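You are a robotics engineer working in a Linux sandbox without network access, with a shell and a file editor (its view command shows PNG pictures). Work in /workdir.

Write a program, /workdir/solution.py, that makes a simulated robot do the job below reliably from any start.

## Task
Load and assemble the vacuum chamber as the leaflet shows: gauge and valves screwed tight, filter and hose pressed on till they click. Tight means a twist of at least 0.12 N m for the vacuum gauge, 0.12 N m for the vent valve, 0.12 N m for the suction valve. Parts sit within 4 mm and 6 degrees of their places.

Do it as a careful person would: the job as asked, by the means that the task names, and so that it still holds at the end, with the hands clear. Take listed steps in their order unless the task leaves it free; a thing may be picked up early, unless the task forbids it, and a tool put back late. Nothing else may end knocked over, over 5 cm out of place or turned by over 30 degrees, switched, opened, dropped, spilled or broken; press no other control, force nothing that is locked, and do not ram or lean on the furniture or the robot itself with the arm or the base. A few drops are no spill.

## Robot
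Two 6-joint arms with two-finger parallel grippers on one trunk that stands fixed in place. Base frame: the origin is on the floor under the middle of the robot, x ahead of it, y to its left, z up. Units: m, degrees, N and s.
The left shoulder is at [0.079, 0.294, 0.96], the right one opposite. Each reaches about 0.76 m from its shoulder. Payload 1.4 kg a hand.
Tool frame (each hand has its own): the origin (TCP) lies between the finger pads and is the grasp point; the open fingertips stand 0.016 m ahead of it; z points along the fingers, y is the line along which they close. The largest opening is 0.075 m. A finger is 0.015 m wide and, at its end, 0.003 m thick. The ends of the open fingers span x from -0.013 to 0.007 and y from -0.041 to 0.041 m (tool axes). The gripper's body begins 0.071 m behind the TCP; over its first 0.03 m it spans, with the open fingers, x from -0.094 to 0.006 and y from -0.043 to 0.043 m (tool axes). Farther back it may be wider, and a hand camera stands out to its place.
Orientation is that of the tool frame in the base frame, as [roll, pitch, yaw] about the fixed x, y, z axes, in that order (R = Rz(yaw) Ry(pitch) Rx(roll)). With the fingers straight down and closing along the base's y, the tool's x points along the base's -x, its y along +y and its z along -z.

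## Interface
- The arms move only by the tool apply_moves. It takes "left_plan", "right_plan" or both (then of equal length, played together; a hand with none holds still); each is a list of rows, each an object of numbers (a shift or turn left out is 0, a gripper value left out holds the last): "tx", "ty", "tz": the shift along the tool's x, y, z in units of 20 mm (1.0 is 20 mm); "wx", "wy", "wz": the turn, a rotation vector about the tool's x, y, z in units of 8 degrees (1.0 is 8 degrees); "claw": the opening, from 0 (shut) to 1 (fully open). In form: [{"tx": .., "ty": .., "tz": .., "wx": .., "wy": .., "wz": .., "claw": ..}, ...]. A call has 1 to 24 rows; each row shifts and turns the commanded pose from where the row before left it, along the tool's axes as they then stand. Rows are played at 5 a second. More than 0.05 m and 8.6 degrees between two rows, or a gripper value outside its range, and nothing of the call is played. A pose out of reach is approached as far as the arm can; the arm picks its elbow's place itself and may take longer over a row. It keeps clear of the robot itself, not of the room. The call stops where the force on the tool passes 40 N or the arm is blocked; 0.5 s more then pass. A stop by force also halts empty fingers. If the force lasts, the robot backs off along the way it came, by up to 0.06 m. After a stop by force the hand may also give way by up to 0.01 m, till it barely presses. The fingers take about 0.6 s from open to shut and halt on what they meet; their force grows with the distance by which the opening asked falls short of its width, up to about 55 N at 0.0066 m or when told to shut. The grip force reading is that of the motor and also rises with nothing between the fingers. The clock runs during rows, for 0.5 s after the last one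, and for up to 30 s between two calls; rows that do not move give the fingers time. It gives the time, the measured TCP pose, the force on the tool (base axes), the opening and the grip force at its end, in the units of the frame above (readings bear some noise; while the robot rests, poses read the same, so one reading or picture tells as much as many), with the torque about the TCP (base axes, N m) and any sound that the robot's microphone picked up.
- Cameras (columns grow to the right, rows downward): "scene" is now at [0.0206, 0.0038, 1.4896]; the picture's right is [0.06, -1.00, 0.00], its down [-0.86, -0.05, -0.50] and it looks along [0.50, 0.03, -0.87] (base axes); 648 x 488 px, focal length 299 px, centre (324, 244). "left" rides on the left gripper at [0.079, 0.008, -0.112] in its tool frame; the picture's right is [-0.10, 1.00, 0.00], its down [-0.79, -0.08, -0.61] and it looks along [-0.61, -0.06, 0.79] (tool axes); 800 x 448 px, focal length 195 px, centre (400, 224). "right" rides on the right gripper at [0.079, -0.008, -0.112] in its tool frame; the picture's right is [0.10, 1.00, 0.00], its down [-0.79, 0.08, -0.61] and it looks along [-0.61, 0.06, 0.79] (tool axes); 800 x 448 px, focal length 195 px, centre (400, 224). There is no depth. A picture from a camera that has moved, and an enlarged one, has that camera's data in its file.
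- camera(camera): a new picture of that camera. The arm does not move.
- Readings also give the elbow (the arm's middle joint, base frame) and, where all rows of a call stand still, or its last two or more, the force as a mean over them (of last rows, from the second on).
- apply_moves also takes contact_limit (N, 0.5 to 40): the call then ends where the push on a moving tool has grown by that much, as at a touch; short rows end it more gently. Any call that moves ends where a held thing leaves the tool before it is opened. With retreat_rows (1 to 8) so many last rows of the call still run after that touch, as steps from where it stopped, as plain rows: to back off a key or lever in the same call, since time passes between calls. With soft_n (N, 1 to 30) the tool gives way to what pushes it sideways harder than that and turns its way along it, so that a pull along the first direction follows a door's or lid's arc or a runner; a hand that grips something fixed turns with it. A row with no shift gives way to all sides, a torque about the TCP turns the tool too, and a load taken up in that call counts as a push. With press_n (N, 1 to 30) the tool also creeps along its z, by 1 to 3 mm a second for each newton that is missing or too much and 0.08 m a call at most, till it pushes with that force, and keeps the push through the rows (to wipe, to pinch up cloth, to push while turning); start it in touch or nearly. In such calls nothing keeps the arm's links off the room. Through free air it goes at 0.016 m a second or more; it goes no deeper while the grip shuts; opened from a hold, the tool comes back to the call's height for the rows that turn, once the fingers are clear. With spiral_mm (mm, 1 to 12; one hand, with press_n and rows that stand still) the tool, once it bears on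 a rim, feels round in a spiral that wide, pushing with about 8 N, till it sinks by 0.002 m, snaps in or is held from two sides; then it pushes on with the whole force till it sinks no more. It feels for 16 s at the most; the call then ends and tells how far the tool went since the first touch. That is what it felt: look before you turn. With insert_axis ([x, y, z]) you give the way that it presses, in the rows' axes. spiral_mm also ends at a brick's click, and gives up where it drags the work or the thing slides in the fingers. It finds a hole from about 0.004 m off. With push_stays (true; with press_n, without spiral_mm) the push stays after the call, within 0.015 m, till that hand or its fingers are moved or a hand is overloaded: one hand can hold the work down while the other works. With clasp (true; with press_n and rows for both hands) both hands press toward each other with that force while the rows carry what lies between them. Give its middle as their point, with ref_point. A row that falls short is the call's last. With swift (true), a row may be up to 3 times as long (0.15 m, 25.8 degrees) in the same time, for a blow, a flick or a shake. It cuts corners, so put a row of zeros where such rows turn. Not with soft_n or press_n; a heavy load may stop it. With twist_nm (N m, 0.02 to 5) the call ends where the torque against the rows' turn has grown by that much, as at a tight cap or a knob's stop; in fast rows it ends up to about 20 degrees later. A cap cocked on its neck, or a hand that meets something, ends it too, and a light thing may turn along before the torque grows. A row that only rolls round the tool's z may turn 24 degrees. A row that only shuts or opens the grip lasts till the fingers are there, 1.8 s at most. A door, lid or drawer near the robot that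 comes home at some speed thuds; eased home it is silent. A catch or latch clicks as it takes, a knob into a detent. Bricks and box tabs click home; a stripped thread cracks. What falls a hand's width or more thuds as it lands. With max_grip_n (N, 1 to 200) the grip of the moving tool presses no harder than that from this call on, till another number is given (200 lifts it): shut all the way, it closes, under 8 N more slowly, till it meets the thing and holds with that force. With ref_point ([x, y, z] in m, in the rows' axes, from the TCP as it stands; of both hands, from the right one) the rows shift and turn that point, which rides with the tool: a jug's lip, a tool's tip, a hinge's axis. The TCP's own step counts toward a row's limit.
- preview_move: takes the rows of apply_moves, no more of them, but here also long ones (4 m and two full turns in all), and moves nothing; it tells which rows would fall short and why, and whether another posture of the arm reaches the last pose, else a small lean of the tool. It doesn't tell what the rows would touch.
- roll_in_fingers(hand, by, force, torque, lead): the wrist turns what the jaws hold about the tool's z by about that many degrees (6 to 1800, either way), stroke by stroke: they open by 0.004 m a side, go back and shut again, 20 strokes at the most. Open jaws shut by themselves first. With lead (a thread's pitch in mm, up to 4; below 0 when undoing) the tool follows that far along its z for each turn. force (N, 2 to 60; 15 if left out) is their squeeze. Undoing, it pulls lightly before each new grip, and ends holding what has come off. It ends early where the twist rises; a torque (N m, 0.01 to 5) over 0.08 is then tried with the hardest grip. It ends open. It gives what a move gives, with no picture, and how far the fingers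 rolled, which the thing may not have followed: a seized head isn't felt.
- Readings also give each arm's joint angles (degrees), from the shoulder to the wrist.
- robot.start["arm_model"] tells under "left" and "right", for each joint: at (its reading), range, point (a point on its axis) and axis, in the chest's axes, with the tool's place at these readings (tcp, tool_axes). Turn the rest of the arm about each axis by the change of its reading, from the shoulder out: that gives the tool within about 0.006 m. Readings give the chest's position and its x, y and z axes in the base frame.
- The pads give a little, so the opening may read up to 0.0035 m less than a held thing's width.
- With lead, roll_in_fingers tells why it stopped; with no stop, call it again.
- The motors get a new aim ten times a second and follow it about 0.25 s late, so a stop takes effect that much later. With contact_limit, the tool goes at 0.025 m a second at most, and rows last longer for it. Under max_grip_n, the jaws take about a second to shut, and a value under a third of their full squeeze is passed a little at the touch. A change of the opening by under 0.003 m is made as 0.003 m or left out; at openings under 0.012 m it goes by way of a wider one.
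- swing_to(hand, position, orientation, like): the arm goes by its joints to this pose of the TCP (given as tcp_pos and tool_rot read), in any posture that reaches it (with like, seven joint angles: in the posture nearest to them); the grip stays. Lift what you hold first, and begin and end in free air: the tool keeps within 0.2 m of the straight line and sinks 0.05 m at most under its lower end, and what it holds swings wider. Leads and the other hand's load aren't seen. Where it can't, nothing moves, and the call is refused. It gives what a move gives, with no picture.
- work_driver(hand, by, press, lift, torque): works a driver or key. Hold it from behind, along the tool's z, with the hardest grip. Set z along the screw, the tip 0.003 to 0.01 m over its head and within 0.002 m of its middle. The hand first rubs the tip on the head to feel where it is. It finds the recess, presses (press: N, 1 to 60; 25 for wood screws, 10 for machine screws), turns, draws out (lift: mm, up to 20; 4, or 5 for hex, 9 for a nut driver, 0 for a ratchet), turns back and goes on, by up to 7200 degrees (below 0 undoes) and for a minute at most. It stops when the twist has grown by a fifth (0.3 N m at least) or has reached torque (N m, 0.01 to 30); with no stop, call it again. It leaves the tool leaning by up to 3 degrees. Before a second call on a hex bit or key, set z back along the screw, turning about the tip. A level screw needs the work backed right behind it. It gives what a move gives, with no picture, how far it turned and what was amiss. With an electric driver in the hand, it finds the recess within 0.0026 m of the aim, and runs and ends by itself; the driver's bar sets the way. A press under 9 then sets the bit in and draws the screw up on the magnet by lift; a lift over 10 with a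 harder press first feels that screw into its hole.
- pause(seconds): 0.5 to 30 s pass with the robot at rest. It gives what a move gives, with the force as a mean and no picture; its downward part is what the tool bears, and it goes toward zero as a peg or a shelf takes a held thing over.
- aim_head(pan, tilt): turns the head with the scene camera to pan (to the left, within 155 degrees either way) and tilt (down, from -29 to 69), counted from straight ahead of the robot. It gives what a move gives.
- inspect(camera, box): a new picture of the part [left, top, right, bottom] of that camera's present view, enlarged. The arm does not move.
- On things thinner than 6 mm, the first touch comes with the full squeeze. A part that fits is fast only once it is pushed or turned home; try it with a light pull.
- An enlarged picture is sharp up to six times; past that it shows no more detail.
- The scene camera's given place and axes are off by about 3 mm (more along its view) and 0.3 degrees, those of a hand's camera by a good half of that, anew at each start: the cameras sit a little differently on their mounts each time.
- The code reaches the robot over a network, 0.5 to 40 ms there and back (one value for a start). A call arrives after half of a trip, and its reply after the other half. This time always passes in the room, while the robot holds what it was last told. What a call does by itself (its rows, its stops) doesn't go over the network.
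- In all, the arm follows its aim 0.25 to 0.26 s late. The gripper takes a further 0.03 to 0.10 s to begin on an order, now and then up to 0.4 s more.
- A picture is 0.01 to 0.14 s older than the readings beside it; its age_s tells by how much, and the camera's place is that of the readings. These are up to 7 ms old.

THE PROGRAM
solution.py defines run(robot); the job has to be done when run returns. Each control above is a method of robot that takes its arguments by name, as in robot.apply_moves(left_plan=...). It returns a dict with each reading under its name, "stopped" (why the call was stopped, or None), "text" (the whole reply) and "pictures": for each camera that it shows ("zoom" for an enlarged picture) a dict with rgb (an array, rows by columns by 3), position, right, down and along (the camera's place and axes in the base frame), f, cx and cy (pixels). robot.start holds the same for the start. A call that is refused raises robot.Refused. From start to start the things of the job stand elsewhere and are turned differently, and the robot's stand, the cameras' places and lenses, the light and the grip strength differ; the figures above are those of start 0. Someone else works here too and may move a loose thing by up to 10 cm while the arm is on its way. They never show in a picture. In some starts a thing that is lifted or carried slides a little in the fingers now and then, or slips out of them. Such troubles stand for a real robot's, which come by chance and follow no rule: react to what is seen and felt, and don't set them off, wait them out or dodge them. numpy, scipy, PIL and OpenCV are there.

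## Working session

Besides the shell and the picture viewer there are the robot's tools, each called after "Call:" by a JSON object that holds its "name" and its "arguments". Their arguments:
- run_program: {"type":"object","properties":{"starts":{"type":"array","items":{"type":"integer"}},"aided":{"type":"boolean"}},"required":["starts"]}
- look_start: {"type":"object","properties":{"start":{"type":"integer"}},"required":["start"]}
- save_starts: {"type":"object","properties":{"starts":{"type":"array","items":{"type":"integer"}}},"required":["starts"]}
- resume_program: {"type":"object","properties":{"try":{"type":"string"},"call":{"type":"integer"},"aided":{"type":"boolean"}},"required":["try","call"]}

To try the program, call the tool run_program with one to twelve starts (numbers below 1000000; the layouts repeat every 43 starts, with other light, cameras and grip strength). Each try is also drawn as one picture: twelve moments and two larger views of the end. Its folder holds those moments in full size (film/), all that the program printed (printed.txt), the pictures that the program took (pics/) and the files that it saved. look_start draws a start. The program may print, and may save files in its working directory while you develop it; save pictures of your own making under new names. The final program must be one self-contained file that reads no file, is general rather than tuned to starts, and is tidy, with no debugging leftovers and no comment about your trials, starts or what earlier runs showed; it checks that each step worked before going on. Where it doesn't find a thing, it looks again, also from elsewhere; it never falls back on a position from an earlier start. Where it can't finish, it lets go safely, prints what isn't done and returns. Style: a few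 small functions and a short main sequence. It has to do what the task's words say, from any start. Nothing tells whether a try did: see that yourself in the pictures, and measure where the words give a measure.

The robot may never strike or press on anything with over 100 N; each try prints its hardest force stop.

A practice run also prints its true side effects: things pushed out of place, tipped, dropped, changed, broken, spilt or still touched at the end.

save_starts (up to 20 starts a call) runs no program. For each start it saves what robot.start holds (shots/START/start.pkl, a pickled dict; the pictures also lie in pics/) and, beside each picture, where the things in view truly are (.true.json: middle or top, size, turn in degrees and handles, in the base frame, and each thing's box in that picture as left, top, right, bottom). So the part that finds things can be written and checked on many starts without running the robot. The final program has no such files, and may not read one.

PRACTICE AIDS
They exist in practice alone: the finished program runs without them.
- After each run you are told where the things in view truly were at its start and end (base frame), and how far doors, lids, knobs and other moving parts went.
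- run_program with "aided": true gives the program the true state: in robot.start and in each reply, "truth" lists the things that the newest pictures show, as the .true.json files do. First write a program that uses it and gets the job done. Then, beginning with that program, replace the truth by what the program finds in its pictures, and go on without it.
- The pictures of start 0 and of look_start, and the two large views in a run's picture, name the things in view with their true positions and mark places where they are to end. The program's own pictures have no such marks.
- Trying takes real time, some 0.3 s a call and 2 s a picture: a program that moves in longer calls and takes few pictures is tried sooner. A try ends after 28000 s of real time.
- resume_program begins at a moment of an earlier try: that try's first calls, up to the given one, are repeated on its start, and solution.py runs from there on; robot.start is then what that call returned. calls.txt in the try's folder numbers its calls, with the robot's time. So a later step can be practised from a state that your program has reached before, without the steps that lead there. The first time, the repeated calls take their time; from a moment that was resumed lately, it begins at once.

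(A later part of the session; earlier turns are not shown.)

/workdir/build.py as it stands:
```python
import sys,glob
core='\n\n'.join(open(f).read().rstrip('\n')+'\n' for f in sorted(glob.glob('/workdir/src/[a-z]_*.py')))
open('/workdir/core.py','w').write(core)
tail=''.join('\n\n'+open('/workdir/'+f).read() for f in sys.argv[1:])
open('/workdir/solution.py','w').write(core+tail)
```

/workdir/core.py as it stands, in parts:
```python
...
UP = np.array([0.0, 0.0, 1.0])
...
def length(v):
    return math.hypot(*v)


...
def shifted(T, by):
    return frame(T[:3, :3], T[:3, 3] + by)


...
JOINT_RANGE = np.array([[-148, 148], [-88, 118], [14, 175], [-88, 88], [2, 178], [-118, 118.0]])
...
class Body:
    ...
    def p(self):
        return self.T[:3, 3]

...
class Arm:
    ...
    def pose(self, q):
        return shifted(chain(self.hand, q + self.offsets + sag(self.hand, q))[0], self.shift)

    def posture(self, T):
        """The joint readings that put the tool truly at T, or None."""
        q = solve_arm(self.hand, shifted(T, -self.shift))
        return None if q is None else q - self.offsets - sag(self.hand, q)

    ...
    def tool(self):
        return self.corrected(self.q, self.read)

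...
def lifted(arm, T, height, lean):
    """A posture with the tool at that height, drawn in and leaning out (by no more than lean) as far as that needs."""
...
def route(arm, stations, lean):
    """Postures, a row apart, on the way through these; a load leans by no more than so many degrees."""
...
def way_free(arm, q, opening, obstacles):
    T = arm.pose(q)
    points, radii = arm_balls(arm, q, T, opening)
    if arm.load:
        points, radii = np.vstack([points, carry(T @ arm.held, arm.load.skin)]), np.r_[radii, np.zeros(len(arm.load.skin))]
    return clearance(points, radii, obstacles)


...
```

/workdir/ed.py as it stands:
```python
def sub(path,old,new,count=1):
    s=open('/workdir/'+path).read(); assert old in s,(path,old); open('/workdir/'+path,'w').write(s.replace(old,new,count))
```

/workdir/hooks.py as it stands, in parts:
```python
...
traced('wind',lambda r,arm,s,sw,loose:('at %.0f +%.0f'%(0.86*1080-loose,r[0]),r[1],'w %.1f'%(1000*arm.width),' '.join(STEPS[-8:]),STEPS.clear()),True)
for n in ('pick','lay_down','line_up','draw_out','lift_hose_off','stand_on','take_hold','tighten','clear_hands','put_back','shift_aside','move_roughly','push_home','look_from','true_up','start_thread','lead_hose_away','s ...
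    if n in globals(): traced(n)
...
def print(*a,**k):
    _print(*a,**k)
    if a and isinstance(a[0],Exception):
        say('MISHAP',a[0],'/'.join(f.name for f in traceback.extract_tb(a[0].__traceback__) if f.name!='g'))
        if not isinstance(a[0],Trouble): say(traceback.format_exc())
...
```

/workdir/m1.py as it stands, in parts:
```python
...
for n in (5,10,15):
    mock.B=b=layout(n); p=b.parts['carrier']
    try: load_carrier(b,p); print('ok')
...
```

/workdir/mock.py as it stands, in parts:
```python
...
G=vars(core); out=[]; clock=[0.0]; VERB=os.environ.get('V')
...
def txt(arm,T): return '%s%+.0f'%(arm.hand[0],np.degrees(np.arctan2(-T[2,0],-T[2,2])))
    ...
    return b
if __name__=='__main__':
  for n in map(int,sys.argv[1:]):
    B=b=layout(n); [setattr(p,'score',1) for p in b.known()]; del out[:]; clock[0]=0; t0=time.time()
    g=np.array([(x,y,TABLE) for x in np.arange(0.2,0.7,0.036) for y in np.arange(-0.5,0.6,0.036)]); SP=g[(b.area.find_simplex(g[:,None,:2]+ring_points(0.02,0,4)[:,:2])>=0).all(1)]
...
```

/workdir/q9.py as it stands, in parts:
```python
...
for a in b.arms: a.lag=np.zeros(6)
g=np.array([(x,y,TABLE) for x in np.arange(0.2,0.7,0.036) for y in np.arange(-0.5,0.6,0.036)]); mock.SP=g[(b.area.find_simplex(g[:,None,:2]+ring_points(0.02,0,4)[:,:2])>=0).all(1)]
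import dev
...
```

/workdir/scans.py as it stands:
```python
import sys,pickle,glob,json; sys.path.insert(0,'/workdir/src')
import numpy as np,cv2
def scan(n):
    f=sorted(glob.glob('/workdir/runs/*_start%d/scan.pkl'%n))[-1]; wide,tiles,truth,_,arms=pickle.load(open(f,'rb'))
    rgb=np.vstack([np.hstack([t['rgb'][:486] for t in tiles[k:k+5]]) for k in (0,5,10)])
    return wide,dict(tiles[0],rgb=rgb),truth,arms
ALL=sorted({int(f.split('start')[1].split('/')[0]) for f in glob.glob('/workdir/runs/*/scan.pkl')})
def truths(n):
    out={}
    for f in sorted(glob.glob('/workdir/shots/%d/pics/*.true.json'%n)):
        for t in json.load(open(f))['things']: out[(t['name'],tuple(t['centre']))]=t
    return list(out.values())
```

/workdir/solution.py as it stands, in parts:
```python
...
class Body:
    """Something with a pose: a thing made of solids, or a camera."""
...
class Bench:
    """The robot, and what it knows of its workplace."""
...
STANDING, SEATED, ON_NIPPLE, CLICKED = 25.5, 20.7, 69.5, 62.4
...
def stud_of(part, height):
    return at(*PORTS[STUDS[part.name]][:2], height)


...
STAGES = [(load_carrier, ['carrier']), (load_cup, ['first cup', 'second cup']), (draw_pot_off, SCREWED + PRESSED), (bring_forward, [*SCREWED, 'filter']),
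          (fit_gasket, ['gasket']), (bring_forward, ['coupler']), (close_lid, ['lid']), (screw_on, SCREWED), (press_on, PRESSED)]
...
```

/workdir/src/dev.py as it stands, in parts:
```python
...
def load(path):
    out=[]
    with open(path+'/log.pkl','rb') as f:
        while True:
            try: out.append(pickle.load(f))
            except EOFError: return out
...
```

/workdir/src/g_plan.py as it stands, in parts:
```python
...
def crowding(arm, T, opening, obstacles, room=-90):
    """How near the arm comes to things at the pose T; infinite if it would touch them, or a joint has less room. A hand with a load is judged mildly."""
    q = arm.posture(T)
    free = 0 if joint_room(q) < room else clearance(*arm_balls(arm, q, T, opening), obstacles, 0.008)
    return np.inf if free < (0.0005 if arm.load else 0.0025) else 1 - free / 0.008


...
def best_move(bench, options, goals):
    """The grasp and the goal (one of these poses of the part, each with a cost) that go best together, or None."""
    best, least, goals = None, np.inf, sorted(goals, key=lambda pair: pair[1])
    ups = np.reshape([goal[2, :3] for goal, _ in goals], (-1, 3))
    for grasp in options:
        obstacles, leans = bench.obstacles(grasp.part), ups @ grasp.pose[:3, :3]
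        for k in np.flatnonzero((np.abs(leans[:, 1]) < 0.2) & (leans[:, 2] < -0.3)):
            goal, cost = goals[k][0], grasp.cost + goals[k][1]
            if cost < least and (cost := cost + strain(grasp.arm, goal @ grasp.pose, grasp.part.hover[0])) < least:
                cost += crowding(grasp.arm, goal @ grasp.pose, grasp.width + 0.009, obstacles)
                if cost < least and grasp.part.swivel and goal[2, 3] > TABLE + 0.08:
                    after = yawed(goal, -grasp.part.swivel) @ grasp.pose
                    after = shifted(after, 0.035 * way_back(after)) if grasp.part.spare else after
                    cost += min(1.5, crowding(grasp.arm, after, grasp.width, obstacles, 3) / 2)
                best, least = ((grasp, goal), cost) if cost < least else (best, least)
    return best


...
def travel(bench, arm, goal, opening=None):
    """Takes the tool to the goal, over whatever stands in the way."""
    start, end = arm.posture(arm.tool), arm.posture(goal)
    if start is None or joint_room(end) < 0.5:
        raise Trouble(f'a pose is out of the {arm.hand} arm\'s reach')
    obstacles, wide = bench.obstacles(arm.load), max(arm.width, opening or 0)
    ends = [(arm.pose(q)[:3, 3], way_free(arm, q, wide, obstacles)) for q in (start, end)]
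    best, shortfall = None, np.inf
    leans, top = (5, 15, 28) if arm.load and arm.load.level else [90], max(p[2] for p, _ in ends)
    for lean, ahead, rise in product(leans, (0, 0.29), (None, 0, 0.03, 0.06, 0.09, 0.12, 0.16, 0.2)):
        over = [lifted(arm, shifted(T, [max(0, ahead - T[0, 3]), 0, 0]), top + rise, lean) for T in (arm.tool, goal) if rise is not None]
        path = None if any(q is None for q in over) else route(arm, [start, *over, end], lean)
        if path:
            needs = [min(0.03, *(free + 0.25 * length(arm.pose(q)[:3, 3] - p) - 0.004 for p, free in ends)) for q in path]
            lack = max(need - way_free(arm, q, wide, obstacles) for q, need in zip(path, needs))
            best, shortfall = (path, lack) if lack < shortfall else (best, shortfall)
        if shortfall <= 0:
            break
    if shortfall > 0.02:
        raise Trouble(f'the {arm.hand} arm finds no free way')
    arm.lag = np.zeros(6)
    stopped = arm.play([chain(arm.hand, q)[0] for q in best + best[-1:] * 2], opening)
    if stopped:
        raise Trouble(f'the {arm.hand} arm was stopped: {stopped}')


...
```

```bash
cd /workdir && cat src/h_find.py
```

```text
# ---------------------------------------------------------------- finding the parts

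CELL = 0.002
CLEAR = 0.42
PERCHES = {'pot': [], 'carrier': [6], 'first cup': [10], 'second cup': [10], 'gasket': [74.5], 'lid': [83], 'filter': [100, 150], 'coupler': [100, 150]}


def likeness(picture, pixels, colours):
    """For each of these colours, how much each of a grid of pixels looks like it (0 to 1)."""
    seen, maps = picture.inside(pixels, 1), picture.sample(pixels) - picture.cast
    grey = seen & (np.abs(maps[..., 1:]) < 0.12).all(-1)
    maps[..., 0] = np.clip(maps[..., 0] - np.median(maps[grey, 0] if grey.any() else maps[..., 0]), -0.65, 0.75)

    def like(colour):
        if colour == 'edge':
            return np.tanh(8 * np.hypot(*np.gradient(maps[..., 0])))
        mean, width = np.float32(COLOURS[colour])
        return np.exp(-0.5 * (((maps - mean) / width) ** 2).sum(-1))
    return {colour: like(colour) * seen for colour in colours}


def square(middle, pitch, half):
    return middle + pitch * np.stack(np.meshgrid(*[np.arange(-half, half + 1)] * 2), -1)


def plan_view(picture, z, colour):
    """The points of a grid over the bench at that height, and how much each looks like this colour."""
    points = np.stack(np.meshgrid(np.arange(0.12, 0.86, CELL), np.arange(-0.64, 0.74, CELL), [z], indexing='ij'), -1)[:, :, 0]
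    small = picture.reduced(picture.on_level(picture.size / 2, z), 1.6 / CELL)
    return points, likeness(small, small.project(points), [colour])[colour]


def unblocked(picture, points, blockers):
    """Which of these points are seen with none of the blockers on the line of sight."""
    rays = unit(points - picture.camera.p).reshape(-1, 3)
    return np.all([np.ones(len(rays), bool), *(body.hit(picture.camera.p, rays)[0] > 8 for body in blockers)], 0).reshape(points.shape[:-1])


def patches(picture, mark, floor, blockers):
    """Where the picture shows patches like this mark, the clearest first."""
    colour, height, inner, outer, _ = mark
    points, like = plan_view(picture, floor + height / 1000, colour)
    n = int((outer + 12) / 1000 / CELL)
    r = np.hypot(*np.mgrid[-n:n + 1, -n:n + 1]) * CELL * 1000
    within, around = (r >= inner) & (r <= outer), (r > outer + 3) & (r < outer + 12)
    response = cv2.filter2D(like, -1, within / within.sum() - 0.5 * around / around.sum(), borderType=cv2.BORDER_CONSTANT)
    peaks = (response == ndimage.maximum_filter(response, min(n, 20) - 2)) & (response > 0.06)
    points = points[peaks][np.argsort(-response[peaks])]
    return points[unblocked(picture, points, blockers)]


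def trace(picture, part, T, grid):
    """For each colour of the part, which pixels of the grid would show it."""
    colours = Body(T, part.solids).hit(picture.camera.p, picture.rays(grid.reshape(-1, 2)))[1].reshape(*grid.shape[:2], 3)
    return {c: np.float32((colours == COLOURS[c][0]).all(-1)) for c in part.colours}


def paint(picture, part, T, grid):
    """A quicker trace for parts without hollows."""
    labels, eye = np.full(grid.shape[:2], 99, np.uint8), carry(inv(T), picture.camera.p)
    for solid in part.solids if part.level else sorted(part.solids, key=lambda s: -length(s.corners.mean(0) - eye)):
        cells = (picture.project(carry(T, solid.corners)) - grid[0, 0]) / (grid[1, 1] - grid[0, 0])
        cv2.fillConvexPoly(labels, cv2.convexHull(np.int32(cells * 16)), list(COLOURS).index(solid.colour), shift=4)
    return {c: np.float32(labels == list(COLOURS).index(c)) for c in part.colours}


def in_view(picture, grid, point, blockers):
    """Which pixels of a grid show what is as far off as this point."""
    eye, rays = picture.camera.p, picture.rays(grid.reshape(-1, 2))
    return np.all([picture.inside(grid).ravel(), *(body.hit(eye, rays)[0] > length(point - eye) for body in blockers)], 0).reshape(grid.shape[:2])


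def match(picture, part, centre, turns, reach, blockers):
    """The pose within reach of centre, in one of these orientations, in which the part's colours match best."""
    cell = part.radius / 24
    picture = picture.reduced(centre, 2 / cell)
    middle, pitch, slack = picture.project(centre), cell * picture.scale(centre), int(reach / cell)
    grid, wider = square(middle, pitch, 30), square(middle, pitch, 30 + slack)
    shown = part.level or in_view(picture, wider[::2, ::2], centre, blockers).repeat(2, 0).repeat(2, 1)[:-1, :-1]
    like = {colour: np.where(shown, seen, np.float32(0.25)) for colour, seen in likeness(picture, wider, part.colours).items()}
    best, strict = (-np.inf, None), part.level and part.holds
    for R in turns:
        masks = (trace if len(turns) == 1 else paint)(picture, part, frame(R, centre - R @ part.pivot), grid)
        areas = [(cv2.matchTemplate(like[c], mask, cv2.TM_CCORR), mask.sum() + 1e-3) for c, mask in masks.items()]
        _, score, _, place = cv2.minMaxLoc(sum(n ** 0.3 * np.log(0.05 + np.abs(met) / n) if strict else met - 0.25 * n for met, n in areas))
        if score > best[0]:
            best = score, frame(R, picture.on_level(middle + pitch * (np.array(place) - slack), centre[2]) - R @ part.pivot)
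    return best[1]


def colour_share(picture, part, blockers):
    """How well the part's colours are seen where they should be (0 to 1); small patches count nearly as much as large ones."""
    picture = picture.reduced(part.middle, 60 / part.radius)
    grid = square(picture.project(part.middle), part.radius / 30 * picture.scale(part.middle), 36)
    like, shown = likeness(picture, grid, part.colours), in_view(picture, grid, part.middle, blockers)
    masks = {c: (mask > 0) & shown for c, mask in trace(picture, part, part.T, grid).items()}
    shares = [(np.log(0.05 + like[c][mask].mean()), mask.sum() ** 0.3) for c, mask in masks.items() if mask.sum() > 12]
    return float(np.exp(sum(s * w for s, w in shares) / sum(w for _, w in shares))) if shares else 0.7 * (not masks)


def resting_turns(part, tilts):
    """The orientations in which a part may lie, at these tilts."""
    if part.level:
        return [turn(UP, spin) for spin in part.spins]
    return [turn(UP, yaw) @ turn([0, 1, 0], tilt) @ turn(UP, spin)
            for tilt in tilts for yaw in (range(0, 360, 15) if tilt % 180 else [0]) for spin in part.spins[::6]]


def spin_to_fit(picture, part, blockers=(), within=180):
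    """Turns a part about its axis to where its edges agree best with the picture."""
    start, small = part.T, picture.reduced(part.middle, 60 / part.radius)

    def score(spin):
        part.T = spun(start, spin)
        outline = Outline(small, part, blockers)
        return (outline.agreement() - 0.3) * outline.weight.sum()
    spins = wrap(np.array(part.spins), len(part.spins) * part.spins.step)
    part.T = spun(start, max(spins[np.abs(spins) <= within], key=score))


def put_down(picture, part, floor, supports):
    """Slides a part along the line of sight to the lowest place over the floor where it is clear of the supports."""
    sight = part.middle - picture.camera.p
    part.T = shifted(part.T, sight / sight[2] * (floor - (part.p[2] if part.level else part.hull[:, 2].min())))
    while not part.level and clearance(carry(part.T, part.skin), 0, supports, 0) < -0.003:
        part.T = shifted(part.T, sight / sight[2] * 0.002)


def doubt_of(part, sideways=5, height=3):
    return spread(12 if not part.level else 0.5 if part.p[2] < TABLE + 0.04 else 6, 12 if len(part.spins) > 1 or not part.level else 0, sideways, height)


def settle(picture, part, blockers, reach, within=180):
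    """Fits a part that is no more than reach (mm) off to the picture; tells how well it fits (0 to 1)."""
    fit(picture, part, doubt_of(part, max(reach, 5)), blockers, (reach, reach / 2))
    if part.holds and len(part.spins) > 1 and within:
        spin_to_fit(picture, part, blockers, within)
    fit(picture, part, doubt_of(part, 3, 2), blockers, (2, 1, 0.5) if picture.scale(part.middle) > 3000 else (2, 1))
    return (agreement(picture, part, blockers) * colour_share(picture, part, blockers)) ** 0.5


def try_at(picture, part, point, reach, floor, blockers, tilts):
    """Seeks a part, however it is turned, near this point; tells how well it fits."""
    centre = flat(point) + (floor + part.pivot[2]) * UP if part.level else picture.on_level(picture.project(point), floor + 0.014)
    turns = resting_turns(part, tilts)
    part.T = match(picture, part, centre, turns, reach, blockers) if part.colours else frame(turns[0], centre - part.pivot)
    return settle(picture, part, blockers, max(3, 60 * part.radius)) if colour_share(picture, part, blockers) > 0.15 else 0.0


def off_sight(picture, part, point):
    """How far a point lies from the line of sight to a part."""
    return length(np.cross(unit(part.middle - picture.camera.p), point - picture.camera.p))


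def overlap(picture, part, other):
    """Whether a sighting of a part is only the other part seen again."""
    if part.level:
        return off_sight(picture, part, other.middle) < 0.5 * max(part.radius, other.radius)
    return unblocked(picture, carry(part.T, part.skin), [other]).mean() < 0.35


def locate(picture, parts, others, floor=TABLE):
    """Seeks parts that lie at this height, apart from the others; the clearest sightings count first."""
    found = []
    for part in parts:
        for mark in part.marks:
            for point in patches(picture, mark, floor, others)[:4 if part.level else 10]:
                score = try_at(picture, part, point, mark[4] / 1000, floor, others, part.rests)
                refuted = any(off_sight(picture, part, place) < 0.015 for place in part.refuted)
                found.append((score * (0.65 if refuted else 1), part, part.T))
        part.T, part.score = None, 0
    for score, part, T in sorted(found, key=lambda sighting: -sighting[0]):
        if part.T is None and score > 0.25:
            part.T, part.score = T, score
            if any(overlap(picture, part, other) for other in others + parts if other is not part and other.T is not None):
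                part.T, part.score = None, 0


def scan(robot, name, camera=None):
    """A sharp picture of the bench, put together from enlarged pieces of a camera's view."""
    wide = Picture.of(robot.camera(camera=name)['pictures'][name])
    wide.camera = camera or wide.camera
    size, rgb = wide.size // 4, cv2.resize(wide.rgb, None, fx=4, fy=4, interpolation=cv2.INTER_LINEAR)
    pixels = wide.project([(x, y, TABLE) for x in np.arange(0.18, 0.75, 0.04) for y in np.arange(-0.56, 0.66, 0.04)])
    for left, top in (np.unique(pixels[wide.inside(pixels)] // size, axis=0) * size).astype(int).tolist():
        right, bottom = (size + (left, top)).tolist()
        piece = robot.inspect(camera=name, box=[left, top, right, bottom])['pictures']['zoom']['rgb']
        window = rgb[4 * top:4 * bottom, 4 * left:4 * right]
        window[:] = cv2.convertScaleAbs(cv2.resize(piece, window.shape[1::-1]), alpha=np.median(window) / max(np.median(piece), 1))
    bottom = int(np.clip(pixels[:, 1].max() + 30, 30, wide.size[1]))
    return Picture(rgb[:4 * bottom], 4 * wide.f, 4 * wide.centre + 1.5, wide.camera)


def perches(part):
    """The heights in and on the chamber at which a part may have been left."""
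    return [TABLE + height / 1000 for height in PERCHES.get(part.name, [100])]


def search(bench, picture, parts, heights=(TABLE,)):
    """Seeks these parts in a picture; each keeps its clearest sighting."""
    for floor, group in product(heights, [[part] for part in parts if part.level] + [[part for part in parts if not part.level]]):
        supports = [part for part in [bench.parts['holder'], *bench.chamber() * (floor > TABLE)]
                    if part.T is not None and all(part.marks != sought.marks for sought in group)]
        former = [(part.score, part.T) for part in group]
        locate(picture, group, bench.known(*supports, *group), floor)
        for part, (score, T) in zip(group, former):
            perched = part.score > (CLEAR if part.level else 0.5) and any(length(flat(part.middle - other.p)) < 0.12 for other in bench.chamber())
            if part.score > score and (floor == TABLE or perched):
                put_down(picture, part, floor, supports)
            else:
                part.score, part.T = score, T


def off_its_seat(picture, lid):
    """Whether the lid, as it has just been seen, lies beside the gasket's middle; or, if it has not been seen there, on the bench."""
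    if lid.score <= CLEAR:
        locate(picture, [lid], [])
        return lid.score > CLEAR
    fits, gasket = [], Body(None, lid.base.solids)
    for gasket.T in (lid.base.T, frame(p=lid.p - 0.0085 * UP)):
        fit(picture, gasket, spread(0.3, 0, 5, 1), [], (6, 3, 1.5))
        fits.append((agreement(picture, gasket), length(flat(gasket.p - lid.p))))
    return max(fits)[1] > 0.007


def follow_chamber(bench, picture):
    """Finds the chamber again, with all that is in and on it."""
    chamber, lid = bench.chamber(), bench.parts['lid']
    guide = next(bench.parts[name] for name in ('lid', 'gasket', 'pot') if bench.parts[name] in chamber)
    before, score = guide.T, guide.score
    locate(picture, [guide], [], before[2, 3])
    if guide is lid and off_its_seat(picture, lid):
        lid.base = None
        return
    shift = flat(guide.p - before[:3, 3]) if guide.score > CLEAR else np.zeros(3)
    guide.T, guide.score = before, score
    bench.shift_chamber(shift * (length(shift) > 0.005))
    moved = length(shift) > 0.015
    for part in [part for part in chamber if part.level and len(part.spins) > 1][-1:] if moved or guide is lid else ():
        before = part.T
        spin_to_fit(picture, part, chamber, 60)
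        for other in chamber:
            if other is not part and (moved or other.base is lid):
                other.T = part.T @ inv(before) @ other.T


def find_hose(bench, picture):
    """Notes where the hose runs, apart from its end at the coupler."""
    points, like = plan_view(picture, TABLE + 0.008, 'blue')
    blue = like > 0.3
    points = points[ndimage.binary_opening(blue, np.ones((2, 2))) & ~ndimage.binary_dilation(ndimage.binary_opening(blue, np.ones((9, 9))), iterations=5)]
    points = points[unblocked(picture, points, [part for part in bench.known() if 'blue' in part.colours or part.name == 'leaflet'])]
    for part in bench.known():
        if 'blue' in part.colours and not part.level:
            points = points[np.linalg.norm(points - part.middle, axis=1) > 0.04]
    bench.hose = Cloud(points)


def front_of(picture, pot):
    """The bearing of the pot's label, if that is toward the robot, else of the robot."""
    bearings = np.arange(110, 250, 0.5)
    wall = np.array([[pot.p + 0.08 * heading(b) + z * UP for b in bearings] for z in np.arange(0.03, 0.056, 0.002)])
    yellow = ((picture.sample(picture.project(wall)) - picture.cast)[..., 2] > 0.3).mean(0)
    label = np.convolve(np.minimum(yellow, 0.5) - 0.25, np.ones(101), 'same')
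    return bearings[label.argmax()] if label.max() > 12 else 180


def find_room(bench, picture):
    """Notes bare spots on the bench, among the things."""
    points, like = plan_view(picture, TABLE, 'edge')
    bare = ndimage.maximum_filter(ndimage.uniform_filter(like, 4), 31) < 0.45
    places = [part.middle[:2] for part in bench.known() if part.score > CLEAR or part.level] + ([] if bench.area is None else list(bench.area.points))
    if len(places) < 4:
        raise Trouble('the parts are not seen')
    bench.area, spots = Delaunay(places), points[::18, ::18][bare[::18, ::18]]
    bench.spots = spots[(bench.area.find_simplex(spots[:, None, :2] + ring_points(0.02, 0, 4)[:, :2]) >= 0).all(1)]


def survey(bench):
    """Finds everything anew with the head's camera; a part that is hidden from it is taken to lie where a hand's camera has seen it."""
    with suppress(Trouble):
        park(bench)
    picture, pot = scan(bench.robot, 'scene'), bench.parts['pot']
    former = {part: part.T for part in bench.known() if part.score > CLEAR and not part.level}
    for part in bench.known(*bench.chamber()):
        part.T, part.score = None, 0
    if pot.T is not None:
        follow_chamber(bench, picture)
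    search(bench, picture, [part for part in bench.parts.values() if part.T is None and part.base is None])
    for part in bench.parts.values():
        if part.holds and not part.base and part.score < CLEAR:
            search(bench, picture, [part], perches(part))
        if part in former and part.score < CLEAR and unblocked(picture, carry(former[part], part.skin), bench.chamber()).mean() < 0.7:
            part.T, part.score = former[part], CLEAR + 0.01
    if pot.T is not None and not bench.parts['gasket'].base:
        pot.T = frame(turn(UP, front_of(picture, pot) + 90), pot.p)
    find_hose(bench, picture)
    find_room(bench, picture)
    return picture


def look_from(bench, arm, x, y):
    """A sharp picture of the bench from the camera of a hand, taken over this place."""
    park(bench, *(other for other in bench.arms if other is not arm))
    travel(bench, arm, tool_down([x, y * SIDE[arm.hand], TABLE + 0.23], 0, 20 + 150 * max(0, x - 0.45)))
    return scan(bench.robot, arm.hand, Body(arm.tool @ arm.eye))


def follow_hose(bench, coupler):
    """If the hose runs in under the trunk, takes its unseen end to be there."""
    inmost = min(bench.hose.points, key=lambda point: point[0], default=None)
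    if inmost is not None and inmost[0] < 0.225:
        coupler.T = lying_at(coupler, inmost - [0.06, 0, 0], SIDEWAYS[:3, :3])


def look_for(bench, part):
    """Seeks a part that has not been seen clearly, from nearer and from other sides, on the bench and on the chamber."""
    for (x, y), arm in product(((0.58, 0.2), (0.42, 0.42), (0.36, 0.12)), bench.arms):
        if part.score > CLEAR or part.base:
            break
        with suppress(Trouble):
            search(bench, look_from(bench, arm, x, y), [part], [TABLE, *perches(part)])
    if part.spare and part.score < CLEAR and not part.base:
        follow_hose(bench, part)
    if part.T is None and not part.base:
        raise Trouble(f'the {part.name} is nowhere to be seen')
    part.score = max(part.score, CLEAR + 0.01)


def wrist_guess(arm, picture, parts, blockers):
    """Offsets of the wrist's joints that bring the parts' outlines near to the picture's edges."""
    outlines = [Outline(picture, part, blockers) for part in parts]
    points, normals, contrast = [np.vstack(x)[::3] for x in zip(*((o.points(), o.normals(), unit(o.contrast)) for o in outlines))]
    coarse = picture.reduced(points.mean(0), picture.scale(points.mean(0)) / 3)

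    def score(offsets):
        arm.set_errors(np.r_[0, 0, 0, offsets, np.zeros(9)])
        picture.camera.T = arm.tool @ arm.eye
        pixels = coarse.project(points)[None]
        return np.tanh(3 * ((coarse.sample(pixels + 0.6 * normals) - coarse.sample(pixels - 0.6 * normals))[0] * contrast).sum(1)).sum()
    score(max(product(np.arange(-6, 6.1, 1.2), repeat=3), key=score))


def calibrate(bench, arm):
    """Learns the arm's errors from how its camera sees the large parts."""
    parts, sightings, side = [part for part in bench.known() if part.level and part.holds], [], -SIDE[arm.hand]

    def misfit(errors):
        arm.set_errors(errors * ERROR_SPREAD)
        misses = [errors]
        for q, read, points, seen in sightings:
            local = carry(inv(arm.corrected(q, read) @ arm.eye), points)
            misses.append(np.cross(local, unit(seen)).ravel() / 0.001 * (6 / len(points)) ** 0.5)
        return np.concatenate(misses)

    for x, y, yaw, pitch in ((0.42, 0.14, 25, 15), (0.42, 0.1, 95, 5), (0.45, 0.08, 35, 40), (0.42, 0.16, -50, 5)):
        travel(bench, arm, tool_down([x, -side * y, TABLE + 0.18], side * yaw, pitch))
        picture, hand = arm.look(), arm.bodies()[:1]
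        if not sightings:
            wrist_guess(arm, picture, parts, [*hand, *parts])
        fit(picture, picture.camera, spread(1, 1, 5, 5), hand, (10, 5, 2.5), parts)
        outlines = [o for o in (Outline(picture, part, [*hand, *parts]) for part in parts) if o.agreement() > 0.4]
        if len(outlines) > 1:
            points = np.vstack([o.points()[::8] for o in outlines])
            sightings.append((arm.q, arm.read, points, carry(inv(picture.camera.T), points)))
            misfit(least_squares(misfit, arm.errors / ERROR_SPREAD, diff_step=1e-3, x_scale=1.0).x)
    if len(sightings) < 2:
        raise Trouble(f'the {arm.hand} camera does not see the parts')
    park(bench, arm)
```

```bash
cd /workdir && cat > q15.py <<'E'
import mock; from mock import *
_tr=G['travel']
def tr(b,arm,goal,opening=None):
    try: return _tr(b,arm,goal,opening)
    except Trouble as e:
        print('TRAVEL FAIL',arm.hand,arm.tool[:3,3].round(3),txt(arm,arm.tool),'->',goal[:3,3].round(3),txt(arm,goal),arm.posture(arm.tool).round(),arm.posture(goal).round(),'pot',b.parts['pot'].p.round(3))
        class P(pickle.Pickler):
            def persistent_id(s,o):
                if o is b.robot: return 'robot'
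        P(open('v/trav.pkl','wb')).dump((b,arm,goal,opening)); sys.exit()
G['travel']=tr
src=open('mock.py').read(); src=src[src.index("if __name__=='__main__':"):].replace("if __name__=='__main__':","if 1:").replace('B=b=layout','mock.B=b=layout').replace('; SP=g','; mock.SP=g')
exec(src)
E
V=1 timeout 300 python q15.py 1 2>&1 | tail -20; cat st.py d1.py | head -60
```

```text
  118 ~gaug
  118 ~suct
  118 ~vent
  118 ~filt
  118 |gask
  125 l+10
  134 >+10
  142 ~coup
  142 |lid
  154 r+30
  163 >+30
  178 |gaug
  185 r+42
  191 ^[0.34 0.15 0.74]
  225 l+30
  235 >+30
  392 |suct
  406 r+25
  412 _[0.32 0.02 0.76]
TRAVEL FAIL right [ 0.636 -0.183  0.808] r+24 -> [0.333 0.012 0.798] r+49 [ 13.  66.  43.  48. 108.  67.] [ 62.  50.  80.  64. 137. 108.] pot [0.499 0.065 0.74 ]
import mock; from mock import *
def state(run,n):
    B,tag=L(open('runs/%s/state_%d.pkl'%(run,n),'rb')).load(); mock.B=B
    for a in B.arms: a.robot=None
    return B,tag
from scans import *; from core import *; import time,dev
TRUE={'pot':'chamber pot','carrier':'cup carrier','first cup':'silicone cup','second cup':'silicone cup','gasket':'rim gasket','lid':'chamber lid','gauge':'vacuum gauge','filter':'air filter','coupler':'hose coupler','holder':'fittings holder','pump':'vacuum pump'}
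class Replay:
    def __init__(s,n):
        s.wide,s.big,_,s.arms=scan_(n); s.start=pickle.load(open('shots/%d/start.pkl'%n,'rb'))
        s.full=cv2.resize(s.wide['rgb'],None,fx=6,fy=6,interpolation=cv2.INTER_CUBIC).astype(np.float32)
        for i in range(3):
            for j in range(5):
                t=s.big['rgb'][486*i:486*i+486,648*j:648*j+648]; w=s.full[648+486*i:648+486*i+486,324+648*j:324+648*j+648]; w[:]=t*np.median(w)/np.median(t)
    def camera(s,camera): return {'pictures':{'scene':s.wide}}
    def aim_head(s,**k): pass
    def inspect(s,camera,box):
        l,t,r,b=box; k=648/(r-l); rgb=cv2.resize(s.full[6*t:6*b,6*l:6*r],(648,488),interpolation=cv2.INTER_AREA).clip(0,255).astype(np.uint8)
        return {'pictures':{'zoom':dict(s.wide,rgb=rgb,f=s.wide['f']*k,cx=(324-l)*k,cy=(244-t)*k)}}
import scans; scan_=scans.scan
def setup(n):
    r=Replay(n); b=Bench(r); b.head=None
    for a,(q,read) in zip(b.arms,r.arms): a.q,a.read,a.aim=q,read,read
    return b
def dist(n,part,T):
    c=carry(T,part.pivot); L=[length(flat(c-t['centre'])) for t in truths(n) if t['name']==TRUE.get(part.name,part.name)]
    return round(1000*min(L)) if L else -1
if __name__=='__main__':
  for n in map(int,sys.argv[1:]):
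    b=setup(n); pic=scan(b.robot,'scene'); t0=time.time(); search(b,pic)
    print(n,'%.0fs'%(time.time()-t0),' '.join('%s %s'%(p.name[:4],'%.2f(%d)'%(p.score,dist(n,p,p.T)) if p.T is not None else '---') for p in b.parts.values()),flush=True)
```

```bash
cd /workdir && cat > q16.py <<'E'
import mock; from mock import *
class U(pickle.Unpickler):
    def persistent_load(s,n): return None
b,arm,goal,opening=U(open('v/trav.pkl','rb')).load()
start, end = arm.posture(arm.tool), arm.posture(goal)
obstacles, wide = bench_obs = b.obstacles(arm.load), max(arm.width, opening or 0)
ends = [(arm.pose(q)[:3, 3], way_free(arm, q, wide, obstacles)) for q in (start, end)]; print(ends)
top=max(p[2] for p,_ in ends)
for lean, ahead, rise in product([90], (0, 0.29), (None, 0, 0.03, 0.06, 0.09, 0.12, 0.16, 0.2,0.24,0.28)):
    over = [lifted(arm, shifted(T, [max(0, ahead - T[0, 3]), 0, 0]), top + rise, lean) for T in (arm.tool, goal) if rise is not None]
    path = None if any(q is None for q in over) else route(arm, [start, *over, end], lean)
    if path:
        needs = [min(0.03, *(free + 0.25 * length(arm.pose(q)[:3, 3] - p) - 0.004 for p, free in ends)) for q in path]
        L=[need - way_free(arm, q, wide, obstacles) for q, need in zip(path, needs)]; k=np.argmax(L)
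        print(ahead,rise,round(L[k],3),k,len(L),arm.pose(path[k])[:3,3].round(3),[getattr(o,'name','?') for o in obstacles if way_free(arm,path[k],wide,[o])<0.01])
    else: print(ahead,rise,None,[None if q is None else q.round() for q in over])
print(JOINT_RANGE)
E
python q16.py
```

```text
[(array([ 0.6356, -0.1827,  0.8081]), np.float64(0.02481628086650156)), (array([0.3328, 0.0125, 0.7981]), np.float64(0.018281645063946507))]
0 None 0.043 4 11 [ 0.503 -0.048  0.79 ] ['gasket', 'lid', 'pot']
0 0 0.042 6 13 [ 0.473 -0.032  0.795] ['gasket', 'second cup', 'lid', 'pot']
0 0.03 0.035 6 14 [ 0.474 -0.031  0.825] ['gasket', 'lid', 'pot']
0 0.06 0.028 8 16 [ 0.476 -0.029  0.857] ['gasket', 'lid']
0 0.09 0.021 13 16 [0.334 0.015 0.864] ['?']
0 0.12 0.022 14 18 [0.334 0.015 0.895] ['?']
0 0.16 0.022 17 20 [0.335 0.018 0.867] ['?']
0 0.2 0.021 19 22 [0.336 0.02  0.869] ['?']
0 0.24 0.021 21 24 [0.337 0.023 0.871] ['?']
0 0.28 0.02 23 27 [0.338 0.027 0.897] ['?']
0.29 None 0.043 4 11 [ 0.503 -0.048  0.79 ] ['gasket', 'lid', 'pot']
0.29 0 0.042 6 13 [ 0.473 -0.032  0.795] ['gasket', 'second cup', 'lid', 'pot']
0.29 0.03 0.035 6 14 [ 0.474 -0.031  0.825] ['gasket', 'lid', 'pot']
0.29 0.06 0.028 8 16 [ 0.476 -0.029  0.857] ['gasket', 'lid']
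0.29 0.09 0.021 13 16 [0.334 0.015 0.864] ['?']
0.29 0.12 0.022 14 18 [0.334 0.015 0.895] ['?']
0.29 0.16 0.022 17 20 [0.335 0.018 0.867] ['?']
0.29 0.2 0.021 19 22 [0.336 0.02  0.869] ['?']
0.29 0.24 0.021 21 24 [0.337 0.023 0.871] ['?']
0.29 0.28 0.02 23 27 [0.338 0.027 0.897] ['?']
[[-148.  148.]
 [ -88.  118.]
 [  14.  175.]
 [ -88.   88.]
 [   2.  178.]
 [-118.  118.]]
```

```bash
cd /workdir && python - <<'E'
from ed import sub
sub('src/g_plan.py',"""                cost += crowding(grasp.arm, goal @ grasp.pose, grasp.width + 0.009, obstacles)
""","""                cost += crowding(grasp.arm, goal @ grasp.pose, grasp.width + 0.009, obstacles)
                if cost < least and goal[0, 3] < 0.4:
                    cost += min(2, 2 * crowding(grasp.arm, shifted(goal @ grasp.pose, 0.1 * UP), grasp.width, [bench.trunk]))
""")
sub('src/g_plan.py',"if shortfall > 0.02:","if shortfall > 0.024:")
sub('hooks.py',"'lead_hose_away','stand_up')","'lead_hose_away','stand_up','press_down','let_go')")
E
python build.py; (timeout 550 python mock.py 1 3 21 > o1.txt 2>&1 & timeout 550 python mock.py 25 30 31 > o2.txt 2>&1; wait); cat o1.txt o2.txt; cat x6.py x7.py | head -60
```

```text
1 144s/972s |carr l+20 >+20 |firs l+20 >+20 |seco r+30 >+30 POT('l+10', array([0.  , 0.04]), array([0.5 , 0.06])) ~gaug ~suct ~vent ~filt |gask l+10 >+10 ~coup |lid r+30 >+30 |gaug r+42 ^ l+30 >+30 |suct r+25 _ l+41 >-50 |vent r+27 _ r+31 >-60 |filt r+47 >-50 l+30 |coup l-0 _ l+30 >-60
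3 127s/827s |carr l-0 >-0 |firs r-0 >+0 |seco l-0 >-0 ~gaug ~suct ~vent l+14 _ ~filt |gask l-0 >-0 ~coup |lid r-10 >-10 |gaug r+22 >+20 |suct r-8 _ r+41 >-50 |vent l+41 >-50 |filt r-8 _ r+32 >-60 r+10 |coup l+28 >-60
21 88s/845s |carr l+20 >+20 |firs r+20 >+20 |seco l+20 >+20 ~gaug ~suct ~vent ~filt |gask l-0 >+0 ~coup |lid r+30 >+30 |gaug r+41 >+40 |suct l+41 >-50 |vent r+35 _ r+41 >-50 |filt r+32 >-60 l+30 |coup l-15 _ l+40 >-50
25 147s/840s |carr l+20 >+20 |firs l+10 >+10 |seco l-10 >-10 POT('l+10', array([0.  , 0.04]), array([0.49, 0.13])) ~gaug ~suct ~vent ~filt |gask HOSE l-0 l-0 >+0 ~coup |lid r+40 >+40 |gaug l+31 >+30 |suct r+34 _ l+41 >-50 |vent l+41 >-50 |filt r+36 _ l+42 >-50 l+30 |coup l+27 >-60
Traceback (most recent call last):
  File "/workdir/mock.py", line 65, in <module>
    B=b=layout(n); [setattr(p,'score',1) for p in b.known()]; del out[:]; clock[0]=0; t0=time.time()
        ~~~~~~^^^
  File "/workdir/mock.py", line 58, in layout
    else: o,_=L(open(f[0],'rb')).load(); Ts,h,b.spots,b.area={k:p.T for k,p in o.parts.items()},o.hose.points,o.spots,o.area
                     ~^^^
IndexError: list index out of range
def show(tag,arm,aim):
    say(tag,'aim-read',mm(aim[:3,3]-arm.read[:3,3]),'%.1f deg'%gap(aim,arm.read)[1],'read',mm(arm.read[:3,3]),'F',arm.reply[arm.hand+'_wrist_force'],arm.reply['stopped'])
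def null(arm):
    g=lambda n:arm.reply[arm.hand+'_'+n]; before=arm.read
    try:
        arm.note(R.swing_to(hand=arm.hand,position=list(map(float,g('tcp_pos'))),orientation=list(map(float,g('tool_rot'))),like=list(map(float,g('joint angles'))))); arm.aim=before
    except R.Refused as e: say('REFUSED',e)
    show('null',arm,before)
def raw(arm,aims,**o):
    s=arm.play(aims,**o); arm.aim=aims[-1]; show('raw %s'%s,arm,arm.aim)
def _run(robot):
    b=Bench(robot); arm=b.arms[0]; go=lambda p,**o:raw(arm,between([arm.aim,tool_down(p,0,o.pop('pitch',0))],o.pop('step',0.03),7)[1:],**o)
    go([0.33,0.42,0.95]); null(arm); go([0.33,0.42,0.93])
    say('--- out of reach, keep aim'); go([0.33,0.42,1.12]); go([0.33,0.42,0.93])
    say('--- out of reach, null'); null(arm); go([0.33,0.42,1.12]); null(arm); go([0.33,0.42,0.93])
    say('--- far'); null(arm); go([0.70,0.42,0.95]); go([0.33,0.42,0.93]); null(arm)
    say('--- contact, aim=read'); go([0.32,0.50,0.80],opening=0); go([0.32,0.50,0.72],contact_limit=10,step=0.005); arm.aim=arm.read; go([0.32,0.50,0.82]); null(arm)
    say('--- contact, null'); go([0.32,0.50,0.80]); go([0.32,0.50,0.72],contact_limit=10,step=0.005); null(arm); go([0.32,0.50,0.82]); null(arm)
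    say('--- force stop, null'); go([0.32,0.50,0.80]); go([0.32,0.50,0.70],step=0.004); null(arm); go([0.32,0.50,0.82]); null(arm)
    say('--- force stop, aim=read'); go([0.32,0.50,0.80]); go([0.32,0.50,0.70],step=0.004); arm.aim=arm.read; go([0.32,0.50,0.82]); null(arm)
    say('--- near body'); go([0.30,0.2,0.97]); go([0.16,0.1,0.93]); null(arm); go([0.30,0.2,0.97])
def rel(part):
    T=R.inspect(camera=A.hand,box=[200,100,600,324]).get('truth'); lid=[t for t in T if t['name']=='chamber lid']; p=true_of(part,T)
    if not lid or not p: return 'unseen'
    lid=lid[0]; d=turn(UP,-lid['yaw'])@(np.array(p['centre'])-lid['centre'])
    return 'rel %s tilt %s yaw %s lid %s %s %s'%(mm(d-[*stud_of(part,0)[:2,3],0]),p['tilt'],p['yaw'],mm(lid['centre']),lid['yaw'],lid['tilt'])
def resumed(bench,tag):
    global A
    arm=A=[a for a in bench.arms if a.load][0]; part=arm.load; lid=bench.parts['lid']
    inspect_load(bench,arm)
    grasp,goal=best_move(bench,[Grasp(arm,part,inv(arm.held),arm.width,arm.width,0)],[(lid.T@o,c) for o,c in any_turn(stud_of(part,25.5))])
    offset=inv(lid.T)@goal; line_up(bench,arm,lid,offset); place=lid.T@offset; held=arm.held
    def state(tag): say(tag,'tool',mm(arm.tool[:3,3]-(place@inv(held))[:3,3]),'F',arm.reply[arm.hand+'_wrist_force'],'w %.1f'%(1000*arm.width),rel(part))
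    for dx,dy in ((0,0),(2.5,0),(0,3),(-3.5,0),(0,-4.5)):
        P=shifted(place,[dx/1000,dy/1000,0]); arm.creep(shifted(P,0.01*UP)@inv(held),0.0008,held[:3,3]); state('hover %s %s'%(dx,dy))
        arm.line(shifted(P,-0.002*UP)@inv(held),0.002); state('down')
        t=R.t; r=arm.play([arm.aim]*2,press_n=4,spiral_mm=5,insert_axis=(-arm.tool[2,:3]).round(4).tolist()); say('spiral',r,R.t-t,txt(arm.reply)); state('spiral')
        arm.recover(''); state('resync')
        z=arm.tool[2,3]; arm.rise(0.01); state('pull %.1f'%(1000*(arm.tool[2,3]-z)))
    arm.creep(shifted(place,0.01*UP)@inv(held),0.0008,held[:3,3])
    for deg in (0,8,16,30,45):
        arm.line(shifted(spun(place,0) if not deg else spun(place,-last),-0.002*UP)@inv(held),0.002); last=deg
        arm.line(spun(place,-deg)@inv(held),0.002,3); arm.relax(); state('turned %d'%deg)
        z=arm.tool[2,3]; arm.rise(0.01); state('pull %.1f'%(1000*(arm.tool[2,3]-z)))
```

```bash
cd /workdir && python - <<'E'
import pickle
early={n:[float(x) for x in pickle.load(open('shots/%d/start.pkl'%n,'rb'))['left_tcp_pos']] for n in (8,12,17,27)}
print(early)
open('x8.py','w').write('''MAXT=5; CAP=1000
EARLY=%r
_obst=Bench.obstacles
def obstacles(self,*without):
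    lid=self.parts['lid']; extra=[]
    if lid.base and self.parts['suction valve'].T is None:
        K={p.name:p for p in self.parts.values()}
        extra=[Body(lid.T@stud_of(K[n],h),K[n].solids) for n,h in (('gauge',SEATED),('vent valve',SEATED),('filter',CLICKED))]
    return _obst(self,*without)+extra
Bench.obstacles=obstacles
_run8=_run
def _run(robot):
    if any(length(np.array(robot.start['left_tcp_pos'])-p)<0.002 for p in EARLY): del STAGES[4:]
    else: STAGES[:]=[(draw_pot_off,['suction valve','coupler']),(bring_forward,['suction valve']),(fit_gasket,['gasket']),(bring_forward,['coupler']),(close_lid,['lid']),(screw_on,['suction valve']),(press_on,['coupler'])]
    _run8(robot)
'''%list(early.values()))
E
python build.py hooks.py x8.py && python -c "import ast;ast.parse(open('solution.py').read())"; cat src/dev.py
```

```text
{8: [0.2495, 0.4779, 1.0067], 12: [0.3267, 0.3675, 0.9739], 17: [0.3233, 0.2235, 0.9734], 27: [0.2815, 0.1772, 1.0108]}
"""development helpers: logging proxy"""
import pickle, time, numpy as np
np.set_printoptions(precision=4,suppress=True,linewidth=170)
class Log:
    def __init__(self, robot):
        self._r=robot; self.start=robot.start; self.Refused=robot.Refused; self.n=0; self.npic=0
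        self.f=open('log.pkl','wb'); self.tag=''; self.t=0; self.truth=robot.start.get('truth') or []; self.peak=''
        self._dump('start',{},robot.start)
    def _dump(self,name,k,r):
        c={a:b for a,b in r.items() if a!='pictures'}
        c['pictures']={a:{x:y for x,y in b.items() if x!='rgb'} for a,b in r.get('pictures',{}).items()}
        pickle.dump(dict(n=self.n,call=name,args=k,reply=c,npic=self.npic,tag=self.tag,real=time.time()),self.f); self.f.flush()
    def __getattr__(self,name):
        fn=getattr(self._r,name)
        def call(**k):
            r=fn(**k); self.n+=1; self.last=r; self.t=r.get('time_s',self.t)
            if r.get('pictures') and r.get('truth'): self.truth=r['truth']+[t for t in self.truth if t['name'] not in [u['name'] for u in r['truth']]]
            if name=='apply_moves' and len(k.get('left_plan',k.get('right_plan')))>3:
                h='left' if 'left_plan' in k else 'right'; self.peak='F %s M %s'%(r[h+'_wrist_force'],r[h+'_moment'])
            if r.get('pictures'): self.npic+=1
            self._dump(name,k,r); return r
        return call
def load(path):
    out=[]
    with open(path+'/log.pkl','rb') as f:
        while True:
            try: out.append(pickle.load(f))
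            except EOFError: return out
def pics(path,upto=1e9,since=0):
    import cv2,glob
    files=sorted(glob.glob(path+'/pics/*.png'),key=lambda f:int(f.split('/')[-1].split('_')[0])); out=[]; last=None
    byk={}
    for f in files: byk.setdefault(f.split('_')[-1][:-4],[]).append(f)
    L=load(path)
    need={}
    for e in L:
        for c in e['reply']['pictures']: need[c]=need.get(c,0)+1
    for c in byk: byk[c]=byk[c][max(0,len(byk[c])-need.get(c,0)):]
    for e in L:
        if e['n']>upto: break
        if 'left_tcp_pos' in e['reply']: last=e['reply']
        for c,p in e['reply']['pictures'].items():
            if not byk.get(c): continue
            f=byk[c].pop(0)
            if e['n']<since: continue
            out.append(dict(p,rgb=cv2.imread(f)[:,:,::-1].copy(),n=e['n'],tag=e['tag'],cam=e['args'].get('camera',c),kind=c,state=last,file=f,truth=e['reply'].get('truth')))
    return out
def draw(pic,outlines,scale=1,gain=1.0):
    import cv2
    im=cv2.convertScaleAbs(cv2.resize(np.ascontiguousarray(pic.rgb[:,:,::-1]),None,fx=scale,fy=scale,interpolation=cv2.INTER_CUBIC),alpha=gain)
    for o in outlines:
        if o.picture is not pic or not len(o.local): continue
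        off,cl=o.offsets(3)
        for (u,v),f,c in zip((o.pixels()+0.5)*scale-0.5,off,cl):
            cv2.circle(im,(int(u*16),int(v*16)),14,(0,255,0) if abs(f)<1.3 and c>0.3 else (255,0,255),-1,cv2.LINE_AA,4)
    return im
```

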